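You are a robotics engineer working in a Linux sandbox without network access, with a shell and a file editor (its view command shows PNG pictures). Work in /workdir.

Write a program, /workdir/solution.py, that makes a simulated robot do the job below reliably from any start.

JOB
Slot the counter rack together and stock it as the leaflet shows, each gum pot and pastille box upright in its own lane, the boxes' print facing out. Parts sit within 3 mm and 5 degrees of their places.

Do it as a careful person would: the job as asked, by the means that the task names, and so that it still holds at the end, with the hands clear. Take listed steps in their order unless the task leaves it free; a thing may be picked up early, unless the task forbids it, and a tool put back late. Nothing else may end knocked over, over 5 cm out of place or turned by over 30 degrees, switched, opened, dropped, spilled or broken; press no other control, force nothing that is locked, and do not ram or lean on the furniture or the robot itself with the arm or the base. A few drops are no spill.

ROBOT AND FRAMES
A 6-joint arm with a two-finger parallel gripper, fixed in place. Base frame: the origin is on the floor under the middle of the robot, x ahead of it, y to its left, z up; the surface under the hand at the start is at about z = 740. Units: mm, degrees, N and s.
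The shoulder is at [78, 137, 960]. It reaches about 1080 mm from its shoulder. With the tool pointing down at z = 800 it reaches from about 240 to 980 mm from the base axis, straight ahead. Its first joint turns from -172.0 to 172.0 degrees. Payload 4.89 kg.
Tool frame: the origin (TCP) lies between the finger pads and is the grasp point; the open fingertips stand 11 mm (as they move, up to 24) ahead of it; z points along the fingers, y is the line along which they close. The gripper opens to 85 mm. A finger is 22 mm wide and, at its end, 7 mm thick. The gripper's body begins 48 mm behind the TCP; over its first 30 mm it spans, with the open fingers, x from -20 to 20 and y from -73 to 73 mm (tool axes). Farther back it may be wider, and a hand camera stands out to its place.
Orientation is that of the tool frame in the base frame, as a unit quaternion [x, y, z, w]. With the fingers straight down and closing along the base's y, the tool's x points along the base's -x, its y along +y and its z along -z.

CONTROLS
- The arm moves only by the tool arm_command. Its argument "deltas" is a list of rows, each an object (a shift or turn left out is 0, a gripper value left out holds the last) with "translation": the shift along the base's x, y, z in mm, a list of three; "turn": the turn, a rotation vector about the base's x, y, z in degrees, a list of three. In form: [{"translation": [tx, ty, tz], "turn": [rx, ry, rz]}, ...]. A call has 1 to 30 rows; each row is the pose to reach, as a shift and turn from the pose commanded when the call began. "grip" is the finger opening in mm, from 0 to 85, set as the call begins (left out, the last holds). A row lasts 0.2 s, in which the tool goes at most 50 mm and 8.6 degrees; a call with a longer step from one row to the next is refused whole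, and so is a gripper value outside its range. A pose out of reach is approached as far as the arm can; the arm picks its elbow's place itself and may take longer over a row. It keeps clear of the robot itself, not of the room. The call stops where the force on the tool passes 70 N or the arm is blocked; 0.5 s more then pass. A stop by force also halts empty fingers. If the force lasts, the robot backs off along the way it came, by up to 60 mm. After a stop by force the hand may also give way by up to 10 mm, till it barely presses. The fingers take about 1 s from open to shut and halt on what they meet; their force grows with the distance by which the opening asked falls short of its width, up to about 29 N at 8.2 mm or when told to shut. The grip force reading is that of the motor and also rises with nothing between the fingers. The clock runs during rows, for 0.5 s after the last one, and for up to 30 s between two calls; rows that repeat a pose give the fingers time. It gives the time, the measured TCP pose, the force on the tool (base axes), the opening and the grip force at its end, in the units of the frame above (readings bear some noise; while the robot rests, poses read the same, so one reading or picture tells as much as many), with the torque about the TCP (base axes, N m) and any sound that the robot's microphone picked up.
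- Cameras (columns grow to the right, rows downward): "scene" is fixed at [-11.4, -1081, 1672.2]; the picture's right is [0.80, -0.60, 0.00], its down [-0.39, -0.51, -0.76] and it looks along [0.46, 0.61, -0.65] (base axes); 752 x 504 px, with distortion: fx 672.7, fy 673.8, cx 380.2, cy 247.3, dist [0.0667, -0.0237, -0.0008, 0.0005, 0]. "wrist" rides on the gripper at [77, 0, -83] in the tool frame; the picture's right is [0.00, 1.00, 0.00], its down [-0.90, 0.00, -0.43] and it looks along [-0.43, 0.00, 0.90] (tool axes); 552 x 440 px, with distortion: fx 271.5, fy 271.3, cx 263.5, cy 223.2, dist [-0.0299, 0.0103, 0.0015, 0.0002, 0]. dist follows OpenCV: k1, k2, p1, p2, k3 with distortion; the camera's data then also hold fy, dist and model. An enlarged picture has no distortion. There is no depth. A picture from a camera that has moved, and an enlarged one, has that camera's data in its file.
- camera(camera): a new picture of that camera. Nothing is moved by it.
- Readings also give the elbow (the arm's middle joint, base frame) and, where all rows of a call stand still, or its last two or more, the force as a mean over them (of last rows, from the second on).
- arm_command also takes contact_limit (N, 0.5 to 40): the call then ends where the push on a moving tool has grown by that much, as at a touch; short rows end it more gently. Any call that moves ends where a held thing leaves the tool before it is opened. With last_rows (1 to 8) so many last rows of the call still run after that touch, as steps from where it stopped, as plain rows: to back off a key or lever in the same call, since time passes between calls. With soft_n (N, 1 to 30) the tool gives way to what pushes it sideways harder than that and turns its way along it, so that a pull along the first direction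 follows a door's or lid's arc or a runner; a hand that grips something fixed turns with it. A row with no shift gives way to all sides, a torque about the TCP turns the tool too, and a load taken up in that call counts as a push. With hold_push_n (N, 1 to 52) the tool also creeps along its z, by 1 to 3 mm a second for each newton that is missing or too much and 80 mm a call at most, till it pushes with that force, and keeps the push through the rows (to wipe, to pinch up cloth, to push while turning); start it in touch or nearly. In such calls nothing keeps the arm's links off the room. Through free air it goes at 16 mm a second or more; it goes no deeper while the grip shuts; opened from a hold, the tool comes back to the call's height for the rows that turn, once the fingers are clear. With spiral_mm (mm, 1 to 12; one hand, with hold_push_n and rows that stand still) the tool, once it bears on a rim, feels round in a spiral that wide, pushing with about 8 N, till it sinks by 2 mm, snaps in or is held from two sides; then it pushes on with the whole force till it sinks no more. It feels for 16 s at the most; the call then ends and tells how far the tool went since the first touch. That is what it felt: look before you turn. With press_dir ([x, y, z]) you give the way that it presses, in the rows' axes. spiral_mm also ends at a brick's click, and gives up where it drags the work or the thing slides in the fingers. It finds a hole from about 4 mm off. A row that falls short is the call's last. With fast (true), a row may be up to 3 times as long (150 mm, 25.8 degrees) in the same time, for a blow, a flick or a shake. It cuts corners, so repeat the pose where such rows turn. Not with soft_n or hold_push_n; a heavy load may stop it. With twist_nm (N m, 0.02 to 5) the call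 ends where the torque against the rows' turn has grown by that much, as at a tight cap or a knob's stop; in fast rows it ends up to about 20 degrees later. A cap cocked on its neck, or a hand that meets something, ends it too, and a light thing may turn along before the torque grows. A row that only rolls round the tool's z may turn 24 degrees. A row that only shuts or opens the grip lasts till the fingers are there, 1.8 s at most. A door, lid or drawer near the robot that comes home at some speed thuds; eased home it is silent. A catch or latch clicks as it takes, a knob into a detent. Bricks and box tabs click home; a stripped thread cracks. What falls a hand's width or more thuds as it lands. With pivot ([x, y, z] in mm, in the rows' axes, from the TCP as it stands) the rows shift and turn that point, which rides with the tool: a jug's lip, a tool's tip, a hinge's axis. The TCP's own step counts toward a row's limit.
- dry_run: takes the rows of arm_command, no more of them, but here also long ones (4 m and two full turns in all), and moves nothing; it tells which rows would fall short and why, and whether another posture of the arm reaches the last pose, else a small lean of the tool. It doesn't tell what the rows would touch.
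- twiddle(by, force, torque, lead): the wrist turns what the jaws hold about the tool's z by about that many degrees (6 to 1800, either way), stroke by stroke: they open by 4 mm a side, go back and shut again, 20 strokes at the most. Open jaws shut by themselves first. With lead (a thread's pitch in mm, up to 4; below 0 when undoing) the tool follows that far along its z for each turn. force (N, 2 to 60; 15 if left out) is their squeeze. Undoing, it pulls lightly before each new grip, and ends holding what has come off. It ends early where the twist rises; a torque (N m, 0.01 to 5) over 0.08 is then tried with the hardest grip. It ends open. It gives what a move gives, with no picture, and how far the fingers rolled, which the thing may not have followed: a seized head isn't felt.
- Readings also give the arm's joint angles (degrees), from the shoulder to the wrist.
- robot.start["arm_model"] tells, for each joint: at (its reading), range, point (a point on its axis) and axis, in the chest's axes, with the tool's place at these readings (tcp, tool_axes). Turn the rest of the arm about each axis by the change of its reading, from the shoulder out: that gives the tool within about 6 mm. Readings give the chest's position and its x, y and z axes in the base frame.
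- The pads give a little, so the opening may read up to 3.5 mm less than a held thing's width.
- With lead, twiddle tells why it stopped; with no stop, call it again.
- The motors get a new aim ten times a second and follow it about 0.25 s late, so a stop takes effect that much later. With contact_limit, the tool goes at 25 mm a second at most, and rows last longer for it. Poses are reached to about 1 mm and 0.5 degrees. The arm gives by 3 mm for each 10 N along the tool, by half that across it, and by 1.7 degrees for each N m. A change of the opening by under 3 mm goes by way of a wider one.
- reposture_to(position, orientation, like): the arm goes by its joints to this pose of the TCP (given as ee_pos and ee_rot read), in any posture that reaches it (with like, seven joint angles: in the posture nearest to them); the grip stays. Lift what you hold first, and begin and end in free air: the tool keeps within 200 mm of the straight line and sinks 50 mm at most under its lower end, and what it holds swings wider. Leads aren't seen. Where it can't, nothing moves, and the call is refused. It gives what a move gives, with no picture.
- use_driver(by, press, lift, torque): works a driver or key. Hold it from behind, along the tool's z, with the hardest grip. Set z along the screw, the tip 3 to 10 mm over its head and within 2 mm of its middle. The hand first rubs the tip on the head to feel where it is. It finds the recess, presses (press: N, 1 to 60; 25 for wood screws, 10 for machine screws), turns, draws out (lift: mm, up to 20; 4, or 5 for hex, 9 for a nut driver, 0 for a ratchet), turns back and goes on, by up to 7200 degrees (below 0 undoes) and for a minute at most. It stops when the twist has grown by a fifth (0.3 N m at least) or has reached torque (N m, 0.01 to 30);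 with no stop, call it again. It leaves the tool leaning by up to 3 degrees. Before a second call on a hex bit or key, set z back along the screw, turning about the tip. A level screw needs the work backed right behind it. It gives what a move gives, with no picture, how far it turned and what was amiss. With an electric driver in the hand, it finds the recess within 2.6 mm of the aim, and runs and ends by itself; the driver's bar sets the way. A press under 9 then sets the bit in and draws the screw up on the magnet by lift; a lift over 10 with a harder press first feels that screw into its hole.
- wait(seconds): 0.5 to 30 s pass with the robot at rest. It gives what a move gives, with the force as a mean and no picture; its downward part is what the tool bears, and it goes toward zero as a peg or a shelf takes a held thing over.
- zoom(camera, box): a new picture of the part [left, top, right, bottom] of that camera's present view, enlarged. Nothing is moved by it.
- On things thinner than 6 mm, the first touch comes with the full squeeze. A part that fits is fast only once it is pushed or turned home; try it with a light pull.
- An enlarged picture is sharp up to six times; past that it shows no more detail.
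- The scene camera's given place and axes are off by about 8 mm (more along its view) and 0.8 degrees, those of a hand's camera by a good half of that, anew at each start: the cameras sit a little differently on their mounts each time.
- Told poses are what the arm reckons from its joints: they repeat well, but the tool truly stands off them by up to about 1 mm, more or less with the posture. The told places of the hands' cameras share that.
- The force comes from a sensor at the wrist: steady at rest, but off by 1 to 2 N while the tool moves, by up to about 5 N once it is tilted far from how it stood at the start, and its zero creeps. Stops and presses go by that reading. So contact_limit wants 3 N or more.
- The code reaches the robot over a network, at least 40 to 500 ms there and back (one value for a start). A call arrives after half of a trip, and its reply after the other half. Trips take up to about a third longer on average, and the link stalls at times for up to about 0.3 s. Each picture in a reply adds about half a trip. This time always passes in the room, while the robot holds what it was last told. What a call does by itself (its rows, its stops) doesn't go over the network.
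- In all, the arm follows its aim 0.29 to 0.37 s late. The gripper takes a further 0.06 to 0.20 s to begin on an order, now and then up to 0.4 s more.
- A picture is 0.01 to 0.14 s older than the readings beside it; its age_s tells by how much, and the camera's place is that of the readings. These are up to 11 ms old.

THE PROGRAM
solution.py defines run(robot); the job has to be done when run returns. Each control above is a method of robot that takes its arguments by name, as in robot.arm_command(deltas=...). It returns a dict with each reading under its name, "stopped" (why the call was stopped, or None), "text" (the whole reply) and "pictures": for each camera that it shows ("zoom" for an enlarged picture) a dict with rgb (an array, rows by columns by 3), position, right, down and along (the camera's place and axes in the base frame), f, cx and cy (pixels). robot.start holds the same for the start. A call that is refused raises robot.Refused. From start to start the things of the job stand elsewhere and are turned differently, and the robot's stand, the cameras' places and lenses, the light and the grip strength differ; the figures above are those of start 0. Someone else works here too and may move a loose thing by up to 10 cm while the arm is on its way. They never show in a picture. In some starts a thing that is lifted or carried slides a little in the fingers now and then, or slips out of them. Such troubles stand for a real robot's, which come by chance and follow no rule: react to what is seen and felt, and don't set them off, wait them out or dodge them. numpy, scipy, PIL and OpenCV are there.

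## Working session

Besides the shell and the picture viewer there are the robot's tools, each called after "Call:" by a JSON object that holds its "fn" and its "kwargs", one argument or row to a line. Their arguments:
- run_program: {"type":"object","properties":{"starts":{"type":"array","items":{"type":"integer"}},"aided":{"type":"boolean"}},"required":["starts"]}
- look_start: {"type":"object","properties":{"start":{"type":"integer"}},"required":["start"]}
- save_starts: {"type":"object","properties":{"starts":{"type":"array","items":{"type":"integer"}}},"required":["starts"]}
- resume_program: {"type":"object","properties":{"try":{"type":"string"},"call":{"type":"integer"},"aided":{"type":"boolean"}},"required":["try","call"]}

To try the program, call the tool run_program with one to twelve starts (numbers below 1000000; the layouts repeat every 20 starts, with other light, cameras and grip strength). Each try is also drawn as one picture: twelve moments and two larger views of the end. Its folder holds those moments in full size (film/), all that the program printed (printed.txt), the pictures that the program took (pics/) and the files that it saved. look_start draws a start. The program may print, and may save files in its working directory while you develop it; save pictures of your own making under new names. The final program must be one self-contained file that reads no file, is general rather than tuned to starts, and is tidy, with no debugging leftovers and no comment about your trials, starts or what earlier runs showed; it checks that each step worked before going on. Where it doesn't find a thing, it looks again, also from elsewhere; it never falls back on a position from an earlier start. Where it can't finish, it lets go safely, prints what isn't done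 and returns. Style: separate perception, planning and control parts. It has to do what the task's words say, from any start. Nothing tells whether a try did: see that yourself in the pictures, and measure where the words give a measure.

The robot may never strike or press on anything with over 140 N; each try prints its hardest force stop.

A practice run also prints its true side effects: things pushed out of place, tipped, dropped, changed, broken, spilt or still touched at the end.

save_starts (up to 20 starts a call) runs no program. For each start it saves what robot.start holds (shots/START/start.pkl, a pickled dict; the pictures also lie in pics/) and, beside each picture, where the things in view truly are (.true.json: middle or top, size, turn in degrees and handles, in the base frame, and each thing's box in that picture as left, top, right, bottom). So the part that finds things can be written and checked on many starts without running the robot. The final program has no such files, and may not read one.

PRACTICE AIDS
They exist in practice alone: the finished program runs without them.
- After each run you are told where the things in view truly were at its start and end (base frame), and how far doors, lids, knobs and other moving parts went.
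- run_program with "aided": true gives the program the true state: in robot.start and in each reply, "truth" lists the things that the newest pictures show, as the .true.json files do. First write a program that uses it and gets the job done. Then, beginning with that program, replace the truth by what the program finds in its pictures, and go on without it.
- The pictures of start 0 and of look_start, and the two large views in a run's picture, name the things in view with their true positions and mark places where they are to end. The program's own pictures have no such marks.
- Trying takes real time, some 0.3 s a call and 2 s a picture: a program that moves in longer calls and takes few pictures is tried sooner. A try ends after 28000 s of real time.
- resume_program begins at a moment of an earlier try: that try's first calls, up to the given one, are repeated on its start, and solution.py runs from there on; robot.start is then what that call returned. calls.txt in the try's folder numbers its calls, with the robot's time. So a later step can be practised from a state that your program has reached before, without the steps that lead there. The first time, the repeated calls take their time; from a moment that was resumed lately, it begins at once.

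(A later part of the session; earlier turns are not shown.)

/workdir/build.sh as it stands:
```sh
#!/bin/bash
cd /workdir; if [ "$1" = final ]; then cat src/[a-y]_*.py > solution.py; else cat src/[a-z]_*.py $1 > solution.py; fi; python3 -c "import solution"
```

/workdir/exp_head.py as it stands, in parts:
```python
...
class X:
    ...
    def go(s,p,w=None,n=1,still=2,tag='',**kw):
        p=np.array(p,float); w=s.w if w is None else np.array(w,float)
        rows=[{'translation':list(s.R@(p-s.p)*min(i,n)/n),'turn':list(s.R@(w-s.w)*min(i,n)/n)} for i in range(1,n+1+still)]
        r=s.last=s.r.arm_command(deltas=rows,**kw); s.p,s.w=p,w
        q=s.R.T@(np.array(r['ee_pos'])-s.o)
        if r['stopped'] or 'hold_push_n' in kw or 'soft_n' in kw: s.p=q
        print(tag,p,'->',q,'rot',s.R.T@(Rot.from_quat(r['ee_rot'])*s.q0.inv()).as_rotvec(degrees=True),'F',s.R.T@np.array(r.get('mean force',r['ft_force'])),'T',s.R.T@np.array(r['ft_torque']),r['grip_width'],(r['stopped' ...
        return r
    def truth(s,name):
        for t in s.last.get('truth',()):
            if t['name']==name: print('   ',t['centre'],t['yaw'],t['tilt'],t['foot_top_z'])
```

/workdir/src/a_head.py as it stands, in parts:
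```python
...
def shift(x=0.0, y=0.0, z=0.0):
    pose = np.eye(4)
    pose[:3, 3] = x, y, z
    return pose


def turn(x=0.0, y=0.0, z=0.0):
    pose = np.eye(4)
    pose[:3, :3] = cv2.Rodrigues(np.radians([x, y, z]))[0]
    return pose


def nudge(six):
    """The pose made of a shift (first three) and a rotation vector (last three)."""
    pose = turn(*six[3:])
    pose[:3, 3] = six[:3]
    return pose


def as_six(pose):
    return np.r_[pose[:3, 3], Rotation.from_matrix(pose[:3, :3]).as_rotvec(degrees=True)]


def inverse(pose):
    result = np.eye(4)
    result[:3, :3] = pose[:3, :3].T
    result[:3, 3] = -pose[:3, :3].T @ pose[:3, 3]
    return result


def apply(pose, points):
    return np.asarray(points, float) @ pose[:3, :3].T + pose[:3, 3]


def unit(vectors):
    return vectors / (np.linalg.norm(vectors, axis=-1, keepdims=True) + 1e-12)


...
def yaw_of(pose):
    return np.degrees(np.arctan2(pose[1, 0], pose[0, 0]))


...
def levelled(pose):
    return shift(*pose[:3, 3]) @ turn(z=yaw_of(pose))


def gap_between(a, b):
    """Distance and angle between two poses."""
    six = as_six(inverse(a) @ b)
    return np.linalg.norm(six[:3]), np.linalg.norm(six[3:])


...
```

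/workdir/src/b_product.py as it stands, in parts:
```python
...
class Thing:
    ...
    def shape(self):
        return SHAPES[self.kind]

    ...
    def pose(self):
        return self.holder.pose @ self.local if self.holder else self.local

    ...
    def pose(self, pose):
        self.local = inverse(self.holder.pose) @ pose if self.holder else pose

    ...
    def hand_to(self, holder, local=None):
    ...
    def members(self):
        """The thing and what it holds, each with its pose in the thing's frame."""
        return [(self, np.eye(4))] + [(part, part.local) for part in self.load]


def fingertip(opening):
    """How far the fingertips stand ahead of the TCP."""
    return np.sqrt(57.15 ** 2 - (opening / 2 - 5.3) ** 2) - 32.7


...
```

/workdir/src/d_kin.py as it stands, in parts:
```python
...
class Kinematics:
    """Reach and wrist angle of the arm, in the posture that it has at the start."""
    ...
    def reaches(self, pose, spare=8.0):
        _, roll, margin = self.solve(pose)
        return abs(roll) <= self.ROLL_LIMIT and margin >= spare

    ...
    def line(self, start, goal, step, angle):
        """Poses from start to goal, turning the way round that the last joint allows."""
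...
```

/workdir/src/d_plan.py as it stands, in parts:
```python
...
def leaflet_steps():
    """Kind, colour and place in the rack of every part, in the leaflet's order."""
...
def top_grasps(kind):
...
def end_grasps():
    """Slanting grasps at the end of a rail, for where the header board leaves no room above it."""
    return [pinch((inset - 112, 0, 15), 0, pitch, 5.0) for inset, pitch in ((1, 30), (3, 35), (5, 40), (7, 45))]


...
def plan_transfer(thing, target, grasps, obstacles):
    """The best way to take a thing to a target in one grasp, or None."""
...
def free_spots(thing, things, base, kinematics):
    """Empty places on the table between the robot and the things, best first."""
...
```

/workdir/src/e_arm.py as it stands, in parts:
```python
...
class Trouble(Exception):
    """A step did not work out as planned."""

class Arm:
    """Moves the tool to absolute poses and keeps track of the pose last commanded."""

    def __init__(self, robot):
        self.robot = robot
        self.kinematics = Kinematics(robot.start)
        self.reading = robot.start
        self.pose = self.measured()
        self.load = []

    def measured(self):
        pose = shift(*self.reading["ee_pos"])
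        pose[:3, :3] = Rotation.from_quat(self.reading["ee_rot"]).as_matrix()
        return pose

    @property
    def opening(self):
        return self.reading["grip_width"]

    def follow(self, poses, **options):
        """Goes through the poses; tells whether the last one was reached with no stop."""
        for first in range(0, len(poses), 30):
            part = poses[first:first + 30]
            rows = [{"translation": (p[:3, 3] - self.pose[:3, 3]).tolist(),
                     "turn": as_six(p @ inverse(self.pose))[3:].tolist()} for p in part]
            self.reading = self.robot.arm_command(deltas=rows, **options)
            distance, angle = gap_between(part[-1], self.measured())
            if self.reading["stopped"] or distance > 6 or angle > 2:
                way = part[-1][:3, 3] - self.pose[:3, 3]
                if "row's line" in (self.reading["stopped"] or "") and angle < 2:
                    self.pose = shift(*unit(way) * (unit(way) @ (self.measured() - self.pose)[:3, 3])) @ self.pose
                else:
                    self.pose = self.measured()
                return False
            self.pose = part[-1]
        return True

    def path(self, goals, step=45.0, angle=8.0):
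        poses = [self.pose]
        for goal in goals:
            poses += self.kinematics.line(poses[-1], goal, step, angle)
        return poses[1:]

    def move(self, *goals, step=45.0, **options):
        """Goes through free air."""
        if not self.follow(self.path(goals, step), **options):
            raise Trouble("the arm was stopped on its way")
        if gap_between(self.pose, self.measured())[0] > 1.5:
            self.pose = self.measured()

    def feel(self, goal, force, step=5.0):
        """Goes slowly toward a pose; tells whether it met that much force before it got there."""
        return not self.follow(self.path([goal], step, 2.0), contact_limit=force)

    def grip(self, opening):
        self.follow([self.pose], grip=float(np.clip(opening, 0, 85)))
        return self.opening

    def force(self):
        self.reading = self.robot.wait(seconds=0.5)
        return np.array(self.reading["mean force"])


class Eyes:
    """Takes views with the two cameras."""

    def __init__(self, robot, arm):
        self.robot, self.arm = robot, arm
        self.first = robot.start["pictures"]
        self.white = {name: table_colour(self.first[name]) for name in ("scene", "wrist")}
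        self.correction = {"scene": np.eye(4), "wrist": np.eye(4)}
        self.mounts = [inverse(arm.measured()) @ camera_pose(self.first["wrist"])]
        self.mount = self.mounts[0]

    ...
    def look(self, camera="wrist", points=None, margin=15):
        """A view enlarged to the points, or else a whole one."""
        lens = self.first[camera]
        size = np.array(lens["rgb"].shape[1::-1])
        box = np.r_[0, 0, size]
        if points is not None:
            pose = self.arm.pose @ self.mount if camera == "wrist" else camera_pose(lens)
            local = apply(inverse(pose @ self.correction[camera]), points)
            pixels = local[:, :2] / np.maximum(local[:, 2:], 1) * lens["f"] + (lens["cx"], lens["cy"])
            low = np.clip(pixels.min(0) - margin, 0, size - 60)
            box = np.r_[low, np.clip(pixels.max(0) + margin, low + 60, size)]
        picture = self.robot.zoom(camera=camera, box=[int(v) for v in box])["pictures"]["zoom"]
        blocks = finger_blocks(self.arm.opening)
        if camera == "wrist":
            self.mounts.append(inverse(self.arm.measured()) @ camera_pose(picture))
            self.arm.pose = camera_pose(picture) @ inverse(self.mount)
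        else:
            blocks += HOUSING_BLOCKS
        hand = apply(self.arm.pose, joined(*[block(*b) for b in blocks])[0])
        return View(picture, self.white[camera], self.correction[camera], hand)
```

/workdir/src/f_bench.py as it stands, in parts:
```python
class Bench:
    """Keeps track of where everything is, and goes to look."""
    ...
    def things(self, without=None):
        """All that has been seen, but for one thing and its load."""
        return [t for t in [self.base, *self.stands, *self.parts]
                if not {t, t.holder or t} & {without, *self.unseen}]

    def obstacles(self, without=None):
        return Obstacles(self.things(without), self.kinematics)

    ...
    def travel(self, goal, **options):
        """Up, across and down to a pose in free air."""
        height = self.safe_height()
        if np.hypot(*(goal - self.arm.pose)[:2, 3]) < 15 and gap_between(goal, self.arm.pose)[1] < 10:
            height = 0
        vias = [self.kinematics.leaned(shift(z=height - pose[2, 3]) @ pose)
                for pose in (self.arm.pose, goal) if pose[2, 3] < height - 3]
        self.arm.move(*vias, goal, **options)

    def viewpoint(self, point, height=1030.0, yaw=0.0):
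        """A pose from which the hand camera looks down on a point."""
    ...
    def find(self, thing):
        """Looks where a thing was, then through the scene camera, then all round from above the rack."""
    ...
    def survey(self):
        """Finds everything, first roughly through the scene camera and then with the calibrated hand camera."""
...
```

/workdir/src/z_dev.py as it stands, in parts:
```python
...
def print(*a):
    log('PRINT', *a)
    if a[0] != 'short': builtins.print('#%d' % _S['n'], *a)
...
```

Call:
{"fn": "resume_program", "kwargs": {
  "try": "008_start5",
  "call": 25,
  "aided": true
}}

```text
start 5: the program ran to its end; ended at 88 s after 20 calls; force stops 0; side effects: cr wall2 is still touched; picture: runs/009_start5/film.png
truly, at the start (base frame, mm): rack base middle [606.0, -167.0, 761.0], turned 156.0 degrees; side panel middle [626.0, 132.0, 795.0], turned 1.0 degrees; lane divider middle [628.0, 56.0, 778.0], turned 1.0 degrees; lane divider middle [627.0, 94.0, 778.0], turned 1.0 degrees; side panel middle [628.0, 18.0, 795.0], turned 1.0 degrees; price rail middle [756.0, -336.0, 762.0], turned -7.0 degrees; price rail middle [751.0, -374.0, 762.0], turned -7.0 degrees; header board middle [746.0, -412.0, 813.0], turned -7.0 degrees; gum pot middle [870.0, -592.0, 775.0], turned 175.0 degrees; gum pot middle [478.0, -449.0, 775.0], turned -61.0 degrees; gum pot middle [849.0, -516.0, 775.0], turned 31.0 degrees; pastille box middle [840.0, -92.0, 780.0], turned 3.0 degrees; pastille box middle [773.0, 198.0, 780.0], turned -17.0 degrees; pastille box middle [861.0, 47.0, 780.0], turned 97.0 degrees; grooved stand middle [627.0, 75.0, 749.0], turned -89.0 degrees
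truly, at the end (base frame, mm): rack base middle [606.0, -167.0, 761.0], turned 156.0 degrees; side panel middle [626.0, 132.0, 795.0], turned 1.0 degrees; lane divider middle [636.0, -181.0, 778.0], turned -114.0 degrees; lane divider middle [627.0, 94.0, 778.0], turned 1.0 degrees; side panel middle [628.0, 18.0, 795.0], turned 1.0 degrees; price rail middle [756.0, -336.0, 762.0], turned -7.0 degrees; price rail middle [751.0, -374.0, 762.0], turned -7.0 degrees; header board middle [746.0, -412.0, 813.0], turned -7.0 degrees; gum pot middle [870.0, -592.0, 775.0], turned 175.0 degrees; gum pot middle [478.0, -449.0, 775.0], turned -61.0 degrees; gum pot middle [849.0, -516.0, 775.0], turned 31.0 degrees; pastille box middle [840.0, -92.0, 780.0], turned 3.0 degrees; grooved stand middle [751.0, -374.0, 749.0], turned -97.0 degrees; grooved stand middle [627.0, 75.0, 749.0], turned -89.0 degrees; leaflet middle [1044.0, -59.0, 873.0], turned -96.0 degrees
 [ 0.1  -5.87 30.3 ] rot [ 0.    0.   -0.73] F [0.33 0.   0.11] T [-0.06 -0.01  0.02] 4.9 
 [ 0. -6. 25.] -> [ 0.1  -5.87 25.1 ] rot [ 0.    0.   -0.73] F [-0.74 -0.48  0.33] T [ 0.07 -0.1   0.02] 4.9 
 [ 1.5 -6.  20. ] -> [ 1.11 -6.18 20.4 ] rot [ 0.12  0.19 -0.67] F [-1.92 -0.16  0.08] T [0.07 0.01 0.09] 5.3 
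 [-1.5 -6.  25. ] -> [-0.31 -5.94 24.9 ] rot [-0.03 -0.25 -0.67] F [ 1.63 -0.25  0.14] T [ 0.07 -0.21  0.  ] 4.9 
 [ 1. -6. 20.] -> [ 1.02 -6.22 20.6 ] rot [ 0.12  0.19 -0.67] F [-1.03 -0.17  0.65] T [ 0.09 -0.04  0.08] 5.3 
 [-1. -6. 25.] -> [-0.23 -6.12 24.8 ] rot [-0.03 -0.25 -0.73] F [ 1.51 -0.31 -0.85] T [ 0.02 -0.23 -0.02] 4.9 
 [ 0. -6. 20.] -> [ 0.13 -6.18 20.4 ] rot [ 0.    0.   -0.73] F [ 0.09 -0.12 -0.22] T [ 0.02 -0.05  0.02] 4.9 
 [ 0. -2. 16.] -> [-0.12 -1.7  16.4 ] rot [ 0.    0.   -0.73] F [-0.67 -0.78  0.33] T [ 0.16 -0.14  0.  ] 4.9 
 [ 0. -1. 20.] -> [ 0.45 -1.   20.3 ] rot [ 0.06  0.1  -0.73] F [-0.89 -0.31  0.11] T [ 0.02 -0.05  0.01] 4.9 
 [ 0.  0. 16.] -> [-0.08  0.18 16.4 ] rot [-0.1   0.06 -0.73] F [-0.27 -0.99  0.32] T [ 0.02 -0.12  0.01] 4.9 
 [ 0.  1. 20.] -> [ 0.06  0.36 19.6 ] rot [-0.38 -0.16 -0.83] F [-0.55 -3.41 -0.47] T [-0.07 -0.09 -0.01] 4.9 
 [ 0.  -0.5 14. ] -> [-0.19 -0.3  14.6 ] rot [-0.06 -0.1  -0.73] F [ 0.91 -0.06  0.01] T [ 0.09 -0.1   0.03] 4.9 
 [ 0.  -0.5  8. ] -> [ 0.2  -0.46  8.5 ] rot [ 0.    0.   -0.73] F [-0.26  0.05  0.42] T [-0.01 -0.1   0.04] 4.9 
 [ 0.  -0.5  4. ] -> [ 0.08 -0.18  4.1 ] rot [ 0.    0.   -0.73] F [-0.09 -0.3   0.23] T [ 0.06 -0.09  0.03] 4.9 
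 [ 0.  -0.5  1. ] -> [ 0.12 -0.27  1.5 ] rot [-0.16 -0.03 -0.73] F [-0.15 -0.08  0.8 ] T [-0.02 -0.08  0.04] 4.9 
 [ 0.  -0.5 -2. ] -> [ 0.08 -0.18  1.5 ] rot [-0.16 -0.03 -0.73] F [1.34 0.27 6.97] T [-0.08 -0.09  0.07] 4.9 
 [ 0.  -0.5 -5. ] -> [-0.01 -0.22  1.4 ] rot [-0.16 -0.03 -0.73] F [ 3.34 -0.17 13.97] T [-0.06 -0.17  0.07] 5.3 
clock: 87.7
ee_pos: [635.5, -184.6, 815.5]
ee_rot: [0.841, 0.542, 0.001, -0.001]
ft_force: [-2.9, 1.6, 14.4]
mean force: [-2.98, 1.51, 13.97]
ft_torque: [0.12, 0.13, 0.07]
grip_width: 5.3
finger_force: 22.2
joint angles: [-30.6, 29.4, 0.0, 104.8, 134.2, 89.9, 83.7]
elbow: [243.0, -100.0, 1329.9]
joints allow a turn about the tool's z of: [90.0, -260.0]
chest position: [-0.1, 0.1, 960.0]
chest axes: [[1.0, 0.0, 0.0004], [0.0, 1.0, -0.0001], [-0.0004, 0.0001, 1.0]]
    [636.0, -181.0, 778.0] -114.0 0 [748.0, 809.0]
    [627.0, 94.0, 778.0] 1.0 0 [748.0, 809.0]
    [606.0, -167.0, 761.0] 156.0 0 [740.0, 783.0]
```

```bash
cd /workdir
sed -i 's/^        print(tag,p/        log(tag,p/' exp_head.py; cat >> exp_head.py <<'E'
def log(*a): print(*a,file=open('log.txt','a'))
E
cat exp_head.py > solution.py; cat >> solution.py <<'E'
def run(robot):
    x=X(robot,[635.4,-184.8,815.6],156)
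    x.go([0,-6,40],[0,0,-0.6],n=2)
    for dx in (1.4,1.9,2.4,-0.7,-1.2,-1.7):
        x.go([dx,-6,43],still=0)
        x.go([dx,-6,38],still=0,tag='above')
        x.go([dx,-6,32],n=2,tag='in')
    x.go([0.3,-6,43]); x.go([0.3,-6,38]); x.go([0.3,-6,16],n=5)
    for dy in (-1.3,-1.9,-2.5,-3.2):
        x.go([0.3,dy,18],still=0)
        x.go([0.3,dy,13],still=0,tag='above')
        x.go([0.3,dy,8],tag='in')
    x.last=robot.camera(camera='wrist'); x.truth('lane divider'); x.truth('rack base')
E
```

```text
(no output)
```

Call:
{"fn": "resume_program", "kwargs": {
  "try": "008_start5",
  "call": 25,
  "aided": true
}}

```text
start 5: the program ran to its end; ended at 102 s after 35 calls; force stops 0; side effects: cr wall2 is still touched; picture: runs/010_start5/film.png
truly, at the start (base frame, mm): rack base middle [606.0, -167.0, 761.0], turned 156.0 degrees; side panel middle [626.0, 132.0, 795.0], turned 1.0 degrees; lane divider middle [628.0, 56.0, 778.0], turned 1.0 degrees; lane divider middle [627.0, 94.0, 778.0], turned 1.0 degrees; side panel middle [628.0, 18.0, 795.0], turned 1.0 degrees; price rail middle [756.0, -336.0, 762.0], turned -7.0 degrees; price rail middle [751.0, -374.0, 762.0], turned -7.0 degrees; header board middle [746.0, -412.0, 813.0], turned -7.0 degrees; gum pot middle [870.0, -592.0, 775.0], turned 175.0 degrees; gum pot middle [478.0, -449.0, 775.0], turned -61.0 degrees; gum pot middle [849.0, -516.0, 775.0], turned 31.0 degrees; pastille box middle [840.0, -92.0, 780.0], turned 3.0 degrees; pastille box middle [773.0, 198.0, 780.0], turned -17.0 degrees; pastille box middle [861.0, 47.0, 780.0], turned 97.0 degrees; grooved stand middle [627.0, 75.0, 749.0], turned -89.0 degrees
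truly, at the end (base frame, mm): rack base middle [606.0, -167.0, 761.0], turned 156.0 degrees; side panel middle [626.0, 132.0, 795.0], turned 1.0 degrees; lane divider middle [637.0, -179.0, 788.0], turned -114.0 degrees; lane divider middle [627.0, 94.0, 778.0], turned 1.0 degrees; side panel middle [628.0, 18.0, 795.0], turned 1.0 degrees; price rail middle [756.0, -336.0, 762.0], turned -7.0 degrees; price rail middle [751.0, -374.0, 762.0], turned -7.0 degrees; header board middle [746.0, -412.0, 813.0], turned -7.0 degrees; gum pot middle [870.0, -592.0, 775.0], turned 175.0 degrees; gum pot middle [478.0, -449.0, 775.0], turned -61.0 degrees; gum pot middle [849.0, -516.0, 775.0], turned 31.0 degrees; pastille box middle [840.0, -92.0, 780.0], turned 3.0 degrees; pastille box middle [773.0, 198.0, 780.0], turned -17.0 degrees; grooved stand middle [751.0, -374.0, 749.0], turned -97.0 degrees; grooved stand middle [627.0, 75.0, 749.0], turned -89.0 degrees; leaflet middle [1044.0, -59.0, 873.0], turned -96.0 degrees
    [637.0, -179.0, 788.0] -114.0 0 [757.0, 818.0]
    [627.0, 94.0, 778.0] 1.0 0 [748.0, 809.0]
    [606.0, -167.0, 761.0] 156.0 0 [740.0, 783.0]
```

```bash
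cd /workdir && grep -E '^(above|in)' runs/010_start5/log.txt
```

```text
above [ 1.4 -6.  38. ] -> [ 1.03 -6.   38.5 ] rot [ 0.    0.   -0.83] F [-0.24 -0.44  0.6 ] T [ 0.07 -0.03  0.02] 4.9 
in [ 1.4 -6.  32. ] -> [ 0.85 -6.08 32.5 ] rot [-0.03  0.16 -0.76] F [-1.62 -0.13  0.93] T [ 0.02 -0.01  0.08] 4.9 
above [ 1.9 -6.  38. ] -> [ 2.11 -5.96 38.  ] rot [ 0.    0.   -0.83] F [-0.55 -0.24 -0.2 ] T [ 0.05 -0.09  0.02] 5.3 
in [ 1.9 -6.  32. ] -> [ 1.44 -5.93 33.6 ] rot [ 0.09  0.35 -0.83] F [-2.29 -0.16  3.68] T [0.06 0.03 0.03] 4.9 
above [ 2.4 -6.  38. ] -> [ 2.83 -5.86 37.9 ] rot [ 0.    0.   -0.83] F [-0.51 -0.34  0.9 ] T [ 0.05 -0.06  0.  ] 5.3 
in [ 2.4 -6.  32. ] -> [ 2.6  -5.85 35.  ] rot [ 0.    0.   -0.83] F [ 0.54 -0.59  5.94] T [ 0.05 -0.06  0.02] 4.9 
above [-0.7 -6.  38. ] -> [-0.71 -5.79 38.3 ] rot [ 0.    0.   -0.83] F [-0.78 -0.46  0.  ] T [ 0.08 -0.1   0.01] 4.9 
in [-0.7 -6.  32. ] -> [-0.17 -5.77 32.5 ] rot [ 0.03 -0.16 -0.83] F [ 0.72 -0.14  0.28] T [ 0.05 -0.13  0.01] 4.9 
above [-1.2 -6.  38. ] -> [-1.24 -5.59 38.  ] rot [ 0.    0.   -0.83] F [-0.84 -0.81  0.4 ] T [ 0.11 -0.1   0.01] 4.9 
in [-1.2 -6.  32. ] -> [-0.75 -5.7  33.7 ] rot [ 0.03 -0.16 -0.83] F [ 2.14 -0.48  3.95] T [ 0.02 -0.19  0.03] 4.9 
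above [-1.7 -6.  38. ] -> [-1.47 -5.8  38.2 ] rot [ 0.    0.   -0.83] F [-0.85 -0.05  0.6 ] T [ 0.02 -0.1   0.02] 4.9 
in [-1.7 -6.  32. ] -> [-1.03 -6.04 33.8 ] rot [ 0.03 -0.16 -0.83] F [ 1.92 -0.34  4.16] T [ 0.07 -0.19  0.03] 4.9 
above [ 0.3 -1.3 13. ] -> [ 0.17 -1.13 13.3 ] rot [ 0.    0.   -0.83] F [-0.55 -0.24  0.  ] T [ 0.05 -0.12  0.  ] 4.9 
in [ 0.3 -1.3  8. ] -> [ 0.26 -1.09  8.4 ] rot [-0.1   0.06 -0.83] F [-0.61 -0.03  0.73] T [ 0.01 -0.12  0.04] 4.9 
above [ 0.3 -1.9 13. ] -> [ 0.02 -1.52 13.4 ] rot [ 0.    0.   -0.83] F [ 0.15 -0.59  0.3 ] T [ 0.13 -0.06  0.01] 4.9 
in [ 0.3 -1.9  8. ] -> [ 0.15 -1.57  8.4 ] rot [-0.1   0.06 -0.83] F [-0.45  0.38  1.27] T [-0.03 -0.12  0.02] 4.9 
above [ 0.3 -2.5 13. ] -> [ 0.23 -1.76 13.2 ] rot [ 0.    0.   -0.83] F [-1.13 -0.17 -0.3 ] T [ 0.02 -0.15  0.  ] 4.9 
in [ 0.3 -2.5  8. ] -> [ 0.2  -1.44  8.6 ] rot [-0.1   0.06 -0.83] F [-0.07  0.47  0.92] T [ 0.04 -0.04  0.03] 4.9 
above [ 0.3 -3.2 13. ] -> [ 0.27 -3.06 13.3 ] rot [ 0.    0.   -0.83] F [-0.37 -0.16  0.1 ] T [ 0.03 -0.04  0.02] 4.9 
in [ 0.3 -3.2  8. ] -> [ 0.17 -2.11  9.2 ] rot [-0.16 -0.03 -0.76] F [-0.52  1.48  3.49] T [-0.06 -0.08  0.04] 4.9 
```

```bash
cd /workdir
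python3 - <<'E'
import re
s=open('src/e_arm.py').read()
a=s.index('class Arm:'); b=s.index('class Eyes:')
s=s[:a]+'''class Arm:
    """Moves the tool to absolute poses. Its pose is the measured one, its aim the one last commanded."""

    def __init__(self, robot):
        self.robot = robot
        self.kinematics = Kinematics(robot.start)
        self.load = []
        self.read(robot.start)
        self.aim = self.pose

    def read(self, reading):
        self.reading = reading
        self.opening = reading["grip_width"]
        self.pose = shift(*reading["ee_pos"])
        self.pose[:3, :3] = Rotation.from_quat(reading["ee_rot"]).as_matrix()

    def follow(self, poses, **options):
        """Goes through the poses; tells whether the last one was reached with no stop."""
        for first in range(0, len(poses), 30):
            part = poses[first:first + 30]
            rows = [{"translation": (p[:3, 3] - self.aim[:3, 3]).tolist(),
                     "turn": as_six(p @ inverse(self.aim))[3:].tolist()} for p in part]
            self.read(self.robot.arm_command(deltas=rows, **options))
            distance, angle = gap_between(part[-1], self.pose)
            if self.reading["stopped"] or distance > 9 or angle > 2:
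                way = unit(part[-1][:3, 3] - self.aim[:3, 3])
                if "row's line" in (self.reading["stopped"] or "") and angle < 2:
                    self.aim = shift(*way * (way @ (self.pose - self.aim)[:3, 3])) @ self.aim
                else:
                    self.aim = self.pose
                return False
            self.aim = part[-1]
        return True

    def path(self, goals, step, angle):
        poses = [self.aim]
        for goal in goals:
            poses += self.kinematics.line(poses[-1], goal, step, angle)
        return poses[1:]

    def move(self, *goals, step=45.0, **options):
        """Goes through free air."""
        if not self.follow(self.path(goals, step, 8.0), **options):
            raise Trouble("the arm was stopped on its way")
        error = as_six(inverse(self.aim) @ self.pose)
        self.aim = self.aim @ nudge(error * (0.3 if np.linalg.norm(error) < 1.2 else 0.8))

    def feel(self, goal, force, step=5.0):
        """Goes slowly toward a pose; tells whether it met that much force before it got there."""
        return not self.follow(self.path([goal], step, 2.0), contact_limit=force)

    def press(self, goal):
        """Aims at a pose close by, whatever is in the way, and gives the force on the tool there."""
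        self.follow(self.path([goal], 4.0, 2.0) + [goal] * 4)
        return np.array(self.reading.get("mean force", self.reading["ft_force"]))

    def grip(self, opening):
        self.follow([self.aim], grip=float(np.clip(opening, 0, 85)))
        return self.opening


'''+s[b:]
s=s.replace('inverse(arm.measured())','inverse(arm.pose)').replace('inverse(self.arm.measured())','inverse(self.arm.pose)')
open('src/e_arm.py','w').write(s)
s=open('src/f_bench.py').read()
s=s.replace('''        if np.hypot(*(goal - self.arm.pose)[:2, 3]) < 15 and gap_between(goal, self.arm.pose)[1] < 10:''','''        if np.hypot(*(goal - self.arm.aim)[:2, 3]) < 15 and gap_between(goal, self.arm.aim)[1] < 10:''').replace('for pose in (self.arm.pose, goal)','for pose in (self.arm.aim, goal)')
open('src/f_bench.py','w').write(s)
E
cat > src/g_job.py <<'E'
class Handler:
    """Takes things up and sets them down."""

    def __init__(self, bench):
        self.bench, self.arm, self.eyes = bench, bench.arm, bench.eyes

    def take(self, thing, plan):
        arm, bench, grasp = self.arm, self.bench, plan.grasp
        thing.pose = plan.source
        whole = thing.holder or thing
        tool = thing.pose @ grasp.tool
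        rise = next((z for z in (110, 90, 70) if arm.kinematics.reaches(shift(z=z) @ tool)), 45)
        bench.travel(shift(z=rise) @ tool, grip=grasp.opening)
        view = self.eyes.look(points=np.concatenate([apply(t.pose, t.shape.vertices) for t, _ in whole.members()]))
        if not bench.follow(view, whole):
            raise Trouble(f"the {thing.name} is not where it was")
        if thing.holder:
            found = fit(view, thing, thing.pose, (1.5, 0.3, 0.1, 0.7, 0.05, 0.15), bench.things(thing))
            if not found.good:
                raise Trouble(f"the {thing.name} is not in its groove")
            thing.pose = levelled(found.pose)
        tool = levelled(thing.pose) @ grasp.tool
        arm.move(shift(z=35) @ tool)
        if arm.feel(tool, 5):
            arm.move(shift(z=45) @ tool)
            raise Trouble(f"the fingers met something at the {thing.name}")
        if abs(arm.grip(0) - grasp.width + 0.8) > 3:
            self.release(grasp.opening)
            raise Trouble(f"the fingers did not close on the {thing.name}")
        thing.hand_to(arm, inverse(grasp.tool))
        self.see_held(thing, self.eyes.look(points=self.held_region(thing)))
        if arm.feel(shift(z=14) @ tool, 12):
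            raise Trouble(f"the {thing.name} did not come free")

    def held_region(self, thing):
        points = apply(thing.local, thing.shape.points)
        return apply(self.arm.pose, points[points[:, 0] > (-20 if thing.kind in GRIP_WIDTHS else 0)])

    def see_held(self, thing, view):
        frame = self.arm.pose @ shift(z=fingertip(self.arm.opening) - 9)
        found = fit(view, thing, thing.pose, (1, 0.4, 0.02, 0.05, 0.02, 0.2), (), frame)
        if found.good:
            thing.pose = found.pose
        return found

    def release(self, opening, rise=45):
        self.arm.grip(opening)
        self.arm.move(shift(z=rise) @ self.arm.aim, step=20)

    def sink(self, goal, free, across):
        """Lowers the load to a pose, giving way to the chamfers that it meets; gives the pose as shifted."""
        arm = self.arm
        sidesteps = iter([1.8, -3.6, 5.4, -7.2])
        for _ in range(8):
            if not arm.feel(goal, 4, step=1.6) or (arm.pose - goal)[2, 3] < 1.5:
                return goal
            touch = arm.aim
            sideways = (arm.press(shift(z=-2.5) @ touch) - free) * (1, 1, 0)
            give = 1.2 * unit(sideways) if np.linalg.norm(sideways) > 1.1 else next(sidesteps, 0) * across
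            goal = shift(*give) @ goal
            arm.press(shift(*give) @ shift(z=3) @ touch)
        raise Trouble("it did not go in")

    def put(self, thing, holder, place, rise):
        arm, bench = self.arm, self.bench
        width = arm.opening
        lead = shift(-6 if thing.kind in ("divider", "side panel") else 0)

        def seat(offset=np.eye(4)):
            return (holder.pose @ place if holder else place) @ offset @ inverse(thing.local)

        bench.travel(shift(z=rise) @ seat(lead))
        if arm.opening < width - 3:
            raise Trouble(f"the {thing.name} slipped out of the fingers")
        view = self.eyes.look(points=apply(arm.pose, [(110, -70, 70), (110, 70, 70), (-30, 0, 70)]))
        self.eyes.look("scene", np.r_[apply(thing.pose, thing.shape.vertices), apply(bench.base.pose, bench.base.shape.vertices)], 5)
        self.see_held(thing, view)
        if holder and not bench.follow(view, holder):
            raise Trouble(f"the {holder.name} is not where it was")
        free = arm.press(shift(z=rise - 6) @ seat(lead))
        across = thing.pose[:3, 1]
        goal = seat()
        if lead[0, 3]:
            goal = self.sink(shift(z=15) @ seat(lead), free, across) @ inverse(seat(lead)) @ seat()
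            push = (arm.press(goal) - free) * (1, 1, 0)
            goal = shift(*push / 4) @ shift(z=-15) @ goal
        goal = self.sink(goal, free, across)
        push = arm.press(shift(z=-3) @ goal) - free
        print('short', (arm.pose - goal)[2, 3], push, as_six(inverse(holder.pose @ place if holder else place) @ thing.pose))
        arm.press(goal)
        thing.hand_to(holder, place) if holder else thing.hand_to(None)
        self.release(width + 8)

    def shift_rail(self, rail):
        """Moves the rail that stands next to the header board one groove away from it."""
        arm, stand = self.arm, rail.holder
        groove = shift(0, GROOVE_PITCH, GROOVE_FLOOR)
        plan = plan_transfer(rail, stand.pose @ groove, end_grasps(), self.bench.obstacles(rail))
        if not plan:
            raise Trouble("no room at the end of the rail")
        self.take(rail, plan)
        groove = groove @ turn(z=180 * round(yaw_of(inverse(stand.pose) @ rail.pose) / 180))
        mouth = levelled(stand.pose) @ groove @ shift(-75)
        hold = shift(75) @ inverse(rail.local)
        arm.move(shift(z=15) @ mouth @ turn(y=-3) @ hold, step=15)
        arm.feel(shift(z=4) @ mouth @ turn(y=-3) @ hold, 4)
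        arm.feel(shift(z=0.5) @ mouth @ hold, 4)
        rail.hand_to(stand, groove)
        self.release(plan.grasp.opening)


# ================================================================ job

def run(robot):
    arm = Arm(robot)
    bench = Bench(arm, Eyes(robot, arm))
    handler = Handler(bench)
    bench.survey()
    base = bench.base
    for kind, colour, place in leaflet_steps():
        thing = next(t for t in bench.parts if (t.kind, t.colour) == (kind, colour) and t.holder is not base)
        for attempt in range(4):
            try:
                plan = plan_transfer(thing, base.pose @ place, top_grasps(kind), bench.obstacles(thing))
                if not plan and kind == "rail":
                    handler.shift_rail(thing)
                    continue
                if not plan or (plan.grasp.cost > 2 and thing in bench.stock):
                    spot = free_spots(thing, bench.things(), base, arm.kinematics)[0]
                    plan = plan_transfer(thing, spot, top_grasps(kind), bench.obstacles(thing))
                    handler.take(thing, plan)
                    handler.put(thing, None, plan.target, 20)
                    continue
                handler.take(thing, plan)
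                handler.put(thing, base, inverse(base.pose) @ plan.target, {"header": 72, "pot": 62}.get(kind, 50))
                break
            except Trouble as trouble:
                print(trouble)
                if arm.load:
                    bench.eyes.look()
                    bench.eyes.look("scene")
                    return
                bench.find(thing.holder or thing)
    bench.travel(bench.viewpoint(base.centre))
    bench.eyes.look(points=apply(base.pose, base.shape.vertices), margin=40)


E
./build.sh
```

```text
(no output)
```

Call:
{"fn": "run_program", "kwargs": {
  "starts": [5],
  "aided": true
}}

```text
start 5: the program ran to its end; ended at 267 s after 128 calls; force stops 0; side effects: cr rail2 is still touched; picture: runs/011_start5/film.png
truly, at the start (base frame, mm): rack base middle [606.0, -167.0, 761.0], turned 156.0 degrees; side panel middle [626.0, 132.0, 795.0], turned 1.0 degrees; lane divider middle [628.0, 56.0, 778.0], turned 1.0 degrees; lane divider middle [627.0, 94.0, 778.0], turned 1.0 degrees; side panel middle [628.0, 18.0, 795.0], turned 1.0 degrees; price rail middle [756.0, -336.0, 762.0], turned -7.0 degrees; price rail middle [751.0, -374.0, 762.0], turned -7.0 degrees; header board middle [746.0, -412.0, 813.0], turned -7.0 degrees; gum pot middle [870.0, -592.0, 775.0], turned 175.0 degrees; gum pot middle [478.0, -449.0, 775.0], turned -61.0 degrees; gum pot middle [849.0, -516.0, 775.0], turned 31.0 degrees; pastille box middle [840.0, -92.0, 780.0], turned 3.0 degrees; pastille box middle [773.0, 198.0, 780.0], turned -17.0 degrees; pastille box middle [861.0, 47.0, 780.0], turned 97.0 degrees; grooved stand middle [627.0, 75.0, 749.0], turned -89.0 degrees
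truly, at the end (base frame, mm): rack base middle [606.0, -167.0, 761.0], turned 156.0 degrees; side panel middle [518.0, -128.0, 795.0], turned -114.0 degrees; lane divider middle [636.0, -181.0, 778.0], turned -114.0 degrees; lane divider middle [577.0, -155.0, 779.0], turned -114.0 degrees; side panel middle [696.0, -208.0, 795.0], turned -114.0 degrees; price rail middle [606.0, -169.0, 797.0], turned -24.0 degrees; price rail middle [628.0, -119.0, 822.0], turned -24.0 degrees; header board middle [746.0, -412.0, 813.0], turned -7.0 degrees; gum pot middle [870.0, -592.0, 775.0], turned 175.0 degrees; gum pot middle [478.0, -449.0, 775.0], turned -61.0 degrees; gum pot middle [849.0, -516.0, 775.0], turned 31.0 degrees; pastille box middle [840.0, -92.0, 780.0], turned 3.0 degrees; pastille box middle [773.0, 198.0, 780.0], turned -17.0 degrees; pastille box middle [861.0, 47.0, 780.0], turned 97.0 degrees; grooved stand middle [627.0, 75.0, 749.0], turned -89.0 degrees; grooved stand middle [751.0, -374.0, 749.0], turned -97.0 degrees
#126 TROUBLE put the brown base is not where it was
#126 the brown base is not where it was
```

```bash
cd /workdir && sed -n '/>> put white/,$p' runs/011_start5/log.txt | cut -c1-150 | sed 's/ j6 [-0-9.]*//; s/F \[[^]]*\] //' | head -190
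```

```text
>> put white divider brown base
#24 arm 28  t 58.3 [637.9, -177.8, 864.8] w 4.9 
#25 zoom wrist [101, 0, 449, 279]
#26 zoom scene [257, 219, 433, 356]
    fit34 white divider [ 0.16 -0.05 -0.   -0.01  0.    0.04] e0.97 c0.85 true-est [ 0.1 -0.5  0.1] yaw -0.0 tilt 1/0.0
    fit35 brown base [ 0.14  0.14 -0.26 -0.27 -0.1  -0.04] e0.93 c0.96 true-est [1.  0.3 0.5] yaw 0.0 tilt 0/0.3
#27 arm 8  t 61.0 [637.8, -179.3, 857.9] w 4.9 mean force: [0.84, 0.08, 0.16]
>> sink
#28 arm 21 {'cont': 4} t 66.0 [637.6, -178.9, 829.1] w 4.9 
#29 arm 8  t 68.3 [635.1, -184.9, 828.5] w 4.9 mean force: [0.7, 0.41, 0.09]
>> sink
#30 arm 12 {'cont': 4} t 71.5 [635.0, -184.8, 815.1] w 4.9 
#31 arm 5  t 73.2 [635.2, -184.8, 815.1] w 4.9 mean force: [-0.82, 1.01, 9.85]
PRINT short 0.773346597820705 [-1.66  0.93  9.69] [0.19 0.7  0.78 0.44 0.05 0.02]
#32 arm 5  t 75.0 [635.2, -184.8, 815.1] w 4.9 mean force: [0.2, 0.44, 3.56]
#33 arm 1 {'grip': 12.9} t 76.1 [634.9, -184.7, 814.0] w 12.9 mean force: [0.58, 0.18, 1.11]
#34 arm 5  t 77.9 [635.0, -184.4, 859.2] w 12.9 
  = plan_transfer (0.0, np.float64(2.8))
>> take white divider
#35 arm 22 {'grip': 13.0} t 83.1 [631.5, 94.7, 925.3] w 12.9 
#36 zoom wrist [139, 83, 354, 304]
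    fit36 wood panel stand [ 0.   -0.45 -0.24  0.02 -0.1  -0.02] e0.78 c0.78 true-est [-1.   0.1  0.4] yaw -0.2 tilt 0/0.1
    fit37 white divider [-0.01 -0.1   0.04  0.08  0.    0.04] e0.97 c0.94 true-est [-0.5  0.2 -0.1] yaw -0.3 tilt 0/0.1
#37 arm 4  t 85.2 [631.8, 93.7, 849.5] w 12.9 
#38 arm 9 {'cont': 5} t 87.8 [631.7, 93.4, 814.8] w 12.9 
#39 arm 1 {'grip': 0.0} t 89.1 [631.7, 93.4, 814.8] w 4.9 mean force: [0.61, 0.56, 0.59]
#40 zoom wrist [252, 85, 312, 294]
    fit38 white divider [ 0.08 -0.22 -0.   -0.01  0.    0.2 ] e0.77 c0.84 true-est [-0.4 -0.2  1. ] yaw -0.1 tilt 0/0.0
#41 arm 5 {'cont': 12} t 91.0 [631.5, 93.5, 829.0] w 4.9 
>> put white divider brown base
#42 arm 28  t 97.4 [578.1, -152.0, 864.7] w 4.9 
#43 zoom wrist [101, 0, 449, 279]
#44 zoom scene [257, 231, 433, 356]
    fit39 white divider [ 0.23 -0.02 -0.   -0.    0.   -0.03] e0.83 c0.88 true-est [ 0.5 -0.7  0.5] yaw -0.0 tilt 0/0.5
    fit40 brown base [-0.48  0.02  0.31 -0.17 -0.14 -0.  ] e0.92 c0.73 true-est [1.5 0.3 0.2] yaw 0.0 tilt 0/0.2
#45 arm 8  t 100.2 [578.8, -152.9, 859.0] w 4.9 mean force: [0.75, 0.72, 0.13]
>> sink
#46 arm 21 {'cont': 4} t 105.2 [578.3, -153.4, 829.8] w 5.3 
#47 arm 8  t 107.5 [576.1, -158.6, 829.7] w 5.3 mean force: [-0.69, 1.32, -0.49]
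>> sink
#48 arm 12 {'cont': 4} t 110.7 [575.8, -158.7, 815.1] w 5.3 
#49 arm 5  t 112.4 [575.9, -158.7, 814.7] w 5.3 mean force: [-0.62, 1.24, 6.77]
PRINT short -0.07243070832726062 [-1.37  0.52  6.64] [ 0.54 -0.13 -0.07  0.12 -0.01 -0.06]
#50 arm 5  t 114.2 [575.8, -158.7, 814.8] w 5.3 mean force: [0.45, 0.16, 1.18]
#51 arm 1 {'grip': 12.9} t 116.0 [575.8, -158.7, 814.8] w 12.9 mean force: [0.49, 0.07, 0.65]
#52 arm 5  t 117.7 [575.8, -158.8, 859.5] w 12.9 
  = plan_transfer (0.0, np.float64(0.6))
>> take teal side panel
#53 arm 21 {'grip': 13.0} t 122.7 [637.1, 18.1, 934.9] w 12.9 
#54 zoom wrist [229, 77, 445, 292]
    fit41 wood panel stand [-0.06  0.29  0.54  0.07 -0.11  0.02] e0.82 c0.91 true-est [-0.9 -0.2 -0.1] yaw -0.2 tilt 0/0.1
    fit42 teal side panel [ 0.07  0.17 -0.02  0.14 -0.    0.03] e0.88 c0.86 true-est [-1.1 -0.2 -0. ] yaw -0.3 tilt 0/0.2
#55 arm 4  t 124.7 [636.8, 18.9, 860.6] w 12.9 
#56 arm 10 {'cont': 5} t 127.4 [637.1, 18.7, 825.8] w 12.9 
#57 arm 1 {'grip': 0.0} t 129.0 [637.1, 18.7, 825.8] w 4.9 mean force: [1.04, -0.21, 0.36]
#58 zoom wrist [252, 75, 312, 311]
    fit43 teal side panel [-0.16 -0.08  0.    0.   -0.   -0.12] e0.83 c0.68 true-est [-0.9 -0.3 -0.6] yaw -0.4 tilt 0/0.1
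#59 arm 5 {'cont': 12} t 130.9 [637.1, 18.5, 839.6] w 4.9 
>> put teal side panel brown base
#60 arm 28  t 137.2 [696.4, -209.4, 874.9] w 4.9 
#61 zoom wrist [101, 0, 449, 279]
#62 zoom scene [257, 203, 433, 356]
    fit44 teal side panel [-0.02 -0.07  0.   -0.01  0.    0.05] e0.91 c0.68 true-est [ 0.2 -0.5 -0.3] yaw -0.2 tilt 0/0.4
    fit45 brown base [ 0.28  0.17 -0.41 -0.11 -0.05  0.  ] e0.92 c0.51 true-est [1.2 0.2 0.6] yaw 0.0 tilt 0/0.1
#63 arm 8  t 140.0 [695.9, -208.9, 867.9] w 4.9 mean force: [0.48, 0.37, 0.42]
>> sink
#64 arm 21 {'cont': 4} t 144.9 [695.6, -208.8, 839.3] w 4.9 
#65 arm 8  t 147.3 [692.9, -214.8, 839.0] w 4.9 mean force: [0.57, 0.23, 0.13]
>> sink
#66 arm 12 {'cont': 4} t 150.6 [693.1, -214.5, 826.0] w 4.9 
#67 arm 5  t 152.3 [693.2, -214.6, 825.9] w 4.9 mean force: [-0.76, 1.27, 9.03]
PRINT short 1.7030973531694826 [-1.24  0.9   8.61] [ 0.26  0.02  1.7  -0.04 -0.05  0.17]
#68 arm 5  t 154.1 [693.2, -214.6, 826.0] w 4.9 mean force: [0.32, 0.86, 3.24]
#69 arm 1 {'grip': 12.9} t 155.2 [692.8, -214.5, 824.3] w 12.9 mean force: [0.92, 0.19, 1.01]
#70 arm 5  t 156.9 [692.9, -214.6, 869.4] w 12.9 
  = plan_transfer (0.0, np.float64(0.5))
>> take teal side panel
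#71 arm 21 {'grip': 13.0} t 161.9 [634.4, 132.7, 935.7] w 12.9 
#72 zoom wrist [98, 77, 308, 291]
    fit46 wood panel stand [ 0.4   0.21 -1.08  0.25 -0.12  0.06] e0.90 c0.92 true-est [-1.3 -0.4  1. ] yaw -0.3 tilt 0/0.3
    fit47 teal side panel [-0.    0.11  0.08  0.09  0.    0.03] e0.86 c0.90 true-est [-0.9 -0.2  0.6] yaw -0.3 tilt 0/0.4
#73 arm 4  t 163.8 [634.7, 132.7, 859.5] w 12.9 
#74 arm 9 {'cont': 5} t 166.4 [635.0, 132.5, 824.7] w 12.9 
#75 arm 1 {'grip': 0.0} t 167.7 [635.0, 132.5, 824.8] w 4.9 mean force: [0.83, 0.23, -0.23]
#76 zoom wrist [252, 75, 312, 311]
    fit48 teal side panel [ 0.4  -0.04 -0.    0.    0.   -0.04] e0.84 c0.71 true-est [-0.5 -0.1  0.4] yaw -0.5 tilt 0/0.0
#77 arm 5 {'cont': 12} t 169.6 [635.2, 132.6, 838.9] w 4.9 
>> put teal side panel brown base
#78 arm 28  t 176.0 [517.3, -129.9, 874.2] w 4.9 
#79 zoom wrist [101, 0, 449, 279]
#80 zoom scene [257, 237, 433, 356]
    fit49 teal side panel [-0.04 -0.07 -0.   -0.    0.   -0.04] e0.91 c0.75 true-est [ 0.2 -0.8  0.8] yaw -0.1 tilt 0/0.2
    fit50 brown base [ 0.03 -0.22  0.62 -0.14 -0.22 -0.01] e0.91 c0.76 true-est [ 1.2  0.4 -0. ] yaw 0.0 tilt 0/0.3
#81 arm 8  t 178.7 [517.3, -129.9, 869.9] w 4.9 mean force: [-0.01, -0.04, -0.31]
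>> sink
#82 arm 21 {'cont': 4} t 183.7 [517.6, -129.6, 840.8] w 4.9 
#83 arm 8  t 186.0 [515.2, -135.3, 839.9] w 4.9 mean force: [0.25, 0.11, -0.16]
>> sink
#84 arm 12 {'cont': 4} t 189.2 [515.2, -135.4, 825.8] w 4.9 
#85 arm 5  t 190.9 [515.1, -135.4, 824.8] w 4.9 mean force: [-1.29, 0.82, 5.41]
PRINT short -0.4627121388547266 [-1.28  0.86  5.72] [ 0.14  0.18 -0.47  0.12 -0.07  0.03]
#86 arm 5  t 192.7 [515.1, -135.4, 825.5] w 4.9 mean force: [0.09, -0.41, -0.54]
#87 arm 1 {'grip': 12.9} t 194.5 [515.1, -135.4, 825.5] w 12.9 mean force: [0.12, -0.67, -0.41]
#88 arm 5  t 196.2 [515.3, -135.6, 870.3] w 12.9 
  = plan_transfer (0.0, np.float64(0.2))
>> take yellow rail
#89 arm 21 {'grip': 13.0} t 201.2 [756.5, -337.0, 895.2] w 12.9 
#90 zoom wrist [0, 0, 316, 430]
    fit51 wood rail stand [-0.15 -0.22 -0.6   0.02 -0.07 -0.07] e0.84 c0.70 true-est [-0.6  0.   0.6] yaw 0.3 tilt 0/0.1
    fit52 yellow rail [-0.01 -0.01  0.01 -0.05 -0.    0.02] e1.00 c0.99 true-est [ 0.5 -0.4  0.6] yaw 0.2 tilt 0/0.1
#91 arm 4  t 203.2 [756.9, -336.8, 819.4] w 12.9 
#92 arm 9 {'cont': 5} t 205.8 [756.3, -335.9, 785.0] w 12.9 
#93 arm 1 {'grip': 0.0} t 207.1 [756.3, -335.9, 784.9] w 4.9 mean force: [0.31, -0.18, 0.25]
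#94 zoom wrist [254, 0, 314, 300]
    fit53 yellow rail [-0.   -0.25 -0.   -0.    0.   -0.02] e0.84 c0.85 true-est [ 0.2 -0.3  0.5] yaw 0.2 tilt 0/0.3
#95 arm 5 {'cont': 12} t 209.0 [756.2, -336.2, 798.8] w 4.9 
>> put yellow rail brown base
#96 arm 17  t 213.2 [606.6, -169.9, 870.2] w 4.9 
#97 zoom wrist [101, 0, 449, 279]
#98 zoom scene [257, 215, 433, 356]
    fit54 yellow rail [ 0.    0.1  -0.   -0.    0.   -0.05] e0.82 c0.95 true-est [ 0.7 -0.4  0.1] yaw -0.3 tilt 0/0.2
    fit55 brown base [-0.08  0.26  0.27  0.05 -0.03  0.01] e0.72 c0.53 true-est [ 1.3  0.2 -0.3] yaw 0.0 tilt 0/0.1
#99 arm 8  t 216.2 [606.0, -169.6, 864.3] w 4.9 mean force: [0.85, 0.03, -0.1]
>> sink
#100 arm 30 {'cont': 4} t 222.9 [606.3, -169.0, 820.7] w 4.9 
#101 arm 5  t 224.7 [606.6, -169.4, 819.7] w 4.9 mean force: [1.83, 2.43, 4.65]
PRINT short -0.4807387884879972 [0.98 2.4  4.75] [-0.43 -0.57 -0.48  0.12  0.3  -0.14]
#102 arm 5  t 226.4 [606.0, -169.1, 820.1] w 4.9 mean force: [2.53, 2.05, -0.34]
#103 arm 1 {'grip': 12.9} t 227.7 [606.5, -169.8, 820.1] w 12.9 mean force: [1.3, 0.82, -0.09]
#104 arm 5  t 229.5 [606.5, -169.6, 865.8] w 12.9 
  = plan_transfer None
>> shift_rail yellow rail
  = plan_transfer (7.0, np.float64(11.0))
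>> take yellow rail
#105 arm 17 {'grip': 13.0} t 234.0 [634.8, -359.1, 885.1] w 12.9 
#106 zoom wrist [166, 75, 364, 359]
    fit56 wood rail stand [ 0.12 -0.12  0.52 -0.   -0.06  0.05] e0.91 c0.75 true-est [-0.7  0.2  0.1] yaw 0.2 tilt 0/0.1
    fit57 yellow rail [-0.08  0.2   0.04  0.35 -0.    0.  ] e1.00 c0.99 true-est [-0.6  0.1  0. ] yaw 0.2 tilt 0/0.4
#107 arm 4  t 235.9 [634.6, -358.6, 809.9] w 12.9 
#108 arm 9 {'cont': 5} t 238.5 [634.9, -359.4, 776.0] w 12.9 
#109 arm 1 {'grip': 0.0} t 239.8 [634.9, -359.3, 776.1] w 4.9 mean force: [2.12, -0.14, 1.71]
#110 zoom wrist [254, 228, 314, 297]
    fit58 yellow rail [ 0.55  0.15  0.    0.   -0.   -0.04] e0.85 c0.40 true-est [-0.2  0.6 -0.2] yaw 0.6 tilt 0/0.2
#111 arm 5 {'cont': 12} t 241.8 [635.0, -359.2, 789.5] w 4.9 
#112 arm 5  t 243.5 [638.3, -321.8, 788.0] w 4.9 
#113 arm 5 {'cont': 4} t 245.3 [638.6, -321.9, 777.3] w 4.9 
#114 arm 4 {'cont': 4} t 246.8 [638.9, -321.9, 776.0] w 4.9 
#115 arm 1 {'grip': 13.0} t 248.6 [638.9, -321.9, 776.1] w 12.9 mean force: [2.1, -0.1, 0.71]
#116 arm 5  t 250.4 [639.0, -321.8, 820.9] w 12.9 
  = plan_transfer (0.0, np.float64(0.2))
>> take yellow rail
#117 arm 13 {'grip': 13.0} t 253.8 [756.5, -336.5, 895.1] w 12.9 
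#118 zoom wrist [0, 0, 316, 429]
    fit59 wood rail stand [ 0.17 -0.23 -0.19 -0.08 -0.23  0.07] e0.81 c0.71 true-est [-0.9  0.4  0.3] yaw 0.1 tilt 0/0.2
    fit60 yellow rail [ 0.7  -0.02  0.01 -0.03 -0.    0.04] e1.00 c0.99 true-est [ 0.9 -0.6  0.3] yaw 0.1 tilt 0/0.2
#119 arm 4  t 255.7 [756.0, -337.0, 820.7] w 12.9 
#120 arm 10 {'cont': 5} t 258.5 [755.6, -336.7, 785.1] w 12.9 
#121 arm 1 {'grip': 0.0} t 259.9 [755.6, -336.6, 785.2] w 5.3 mean force: [0.77, 0.11, 0.41]
#122 zoom wrist [254, 0, 314, 300]
    fit61 yellow rail [ 0.   -0.3  -0.   -0.    0.    0.12] e0.74 c0.85 true-est [0.5 0.  0.1] yaw -0.0 tilt 0/0.2
#123 arm 5 {'cont': 12} t 261.8 [755.5, -336.5, 798.9] w 4.9 
>> put yellow rail brown base
#124 arm 19  t 266.4 [629.0, -118.8, 845.5] w 4.9 
#125 zoom wrist [101, 0, 449, 279]
#126 zoom scene [257, 209, 433, 356]
    fit62 yellow rail [ 0.    0.07 -0.   -0.    0.   -0.18] e0.78 c0.92 true-est [ 0.2  0.4 -0.2] yaw -0.3 tilt 0/0.2
    fit63 brown base [ 0.25 -0.31 -1.32  0.14 -0.28 -0.09] e0.69 c0.44 true-est [1.1 0.5 1. ] yaw 0.1 tilt 0/0.3
PRINT TROUBLE put the brown base is not where it was
PRINT the brown base is not where it was
#127 zoom wrist [0, 0, 552, 440]
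#128 zoom scene [0, 0, 752, 504]
cpu 16.706670124
```

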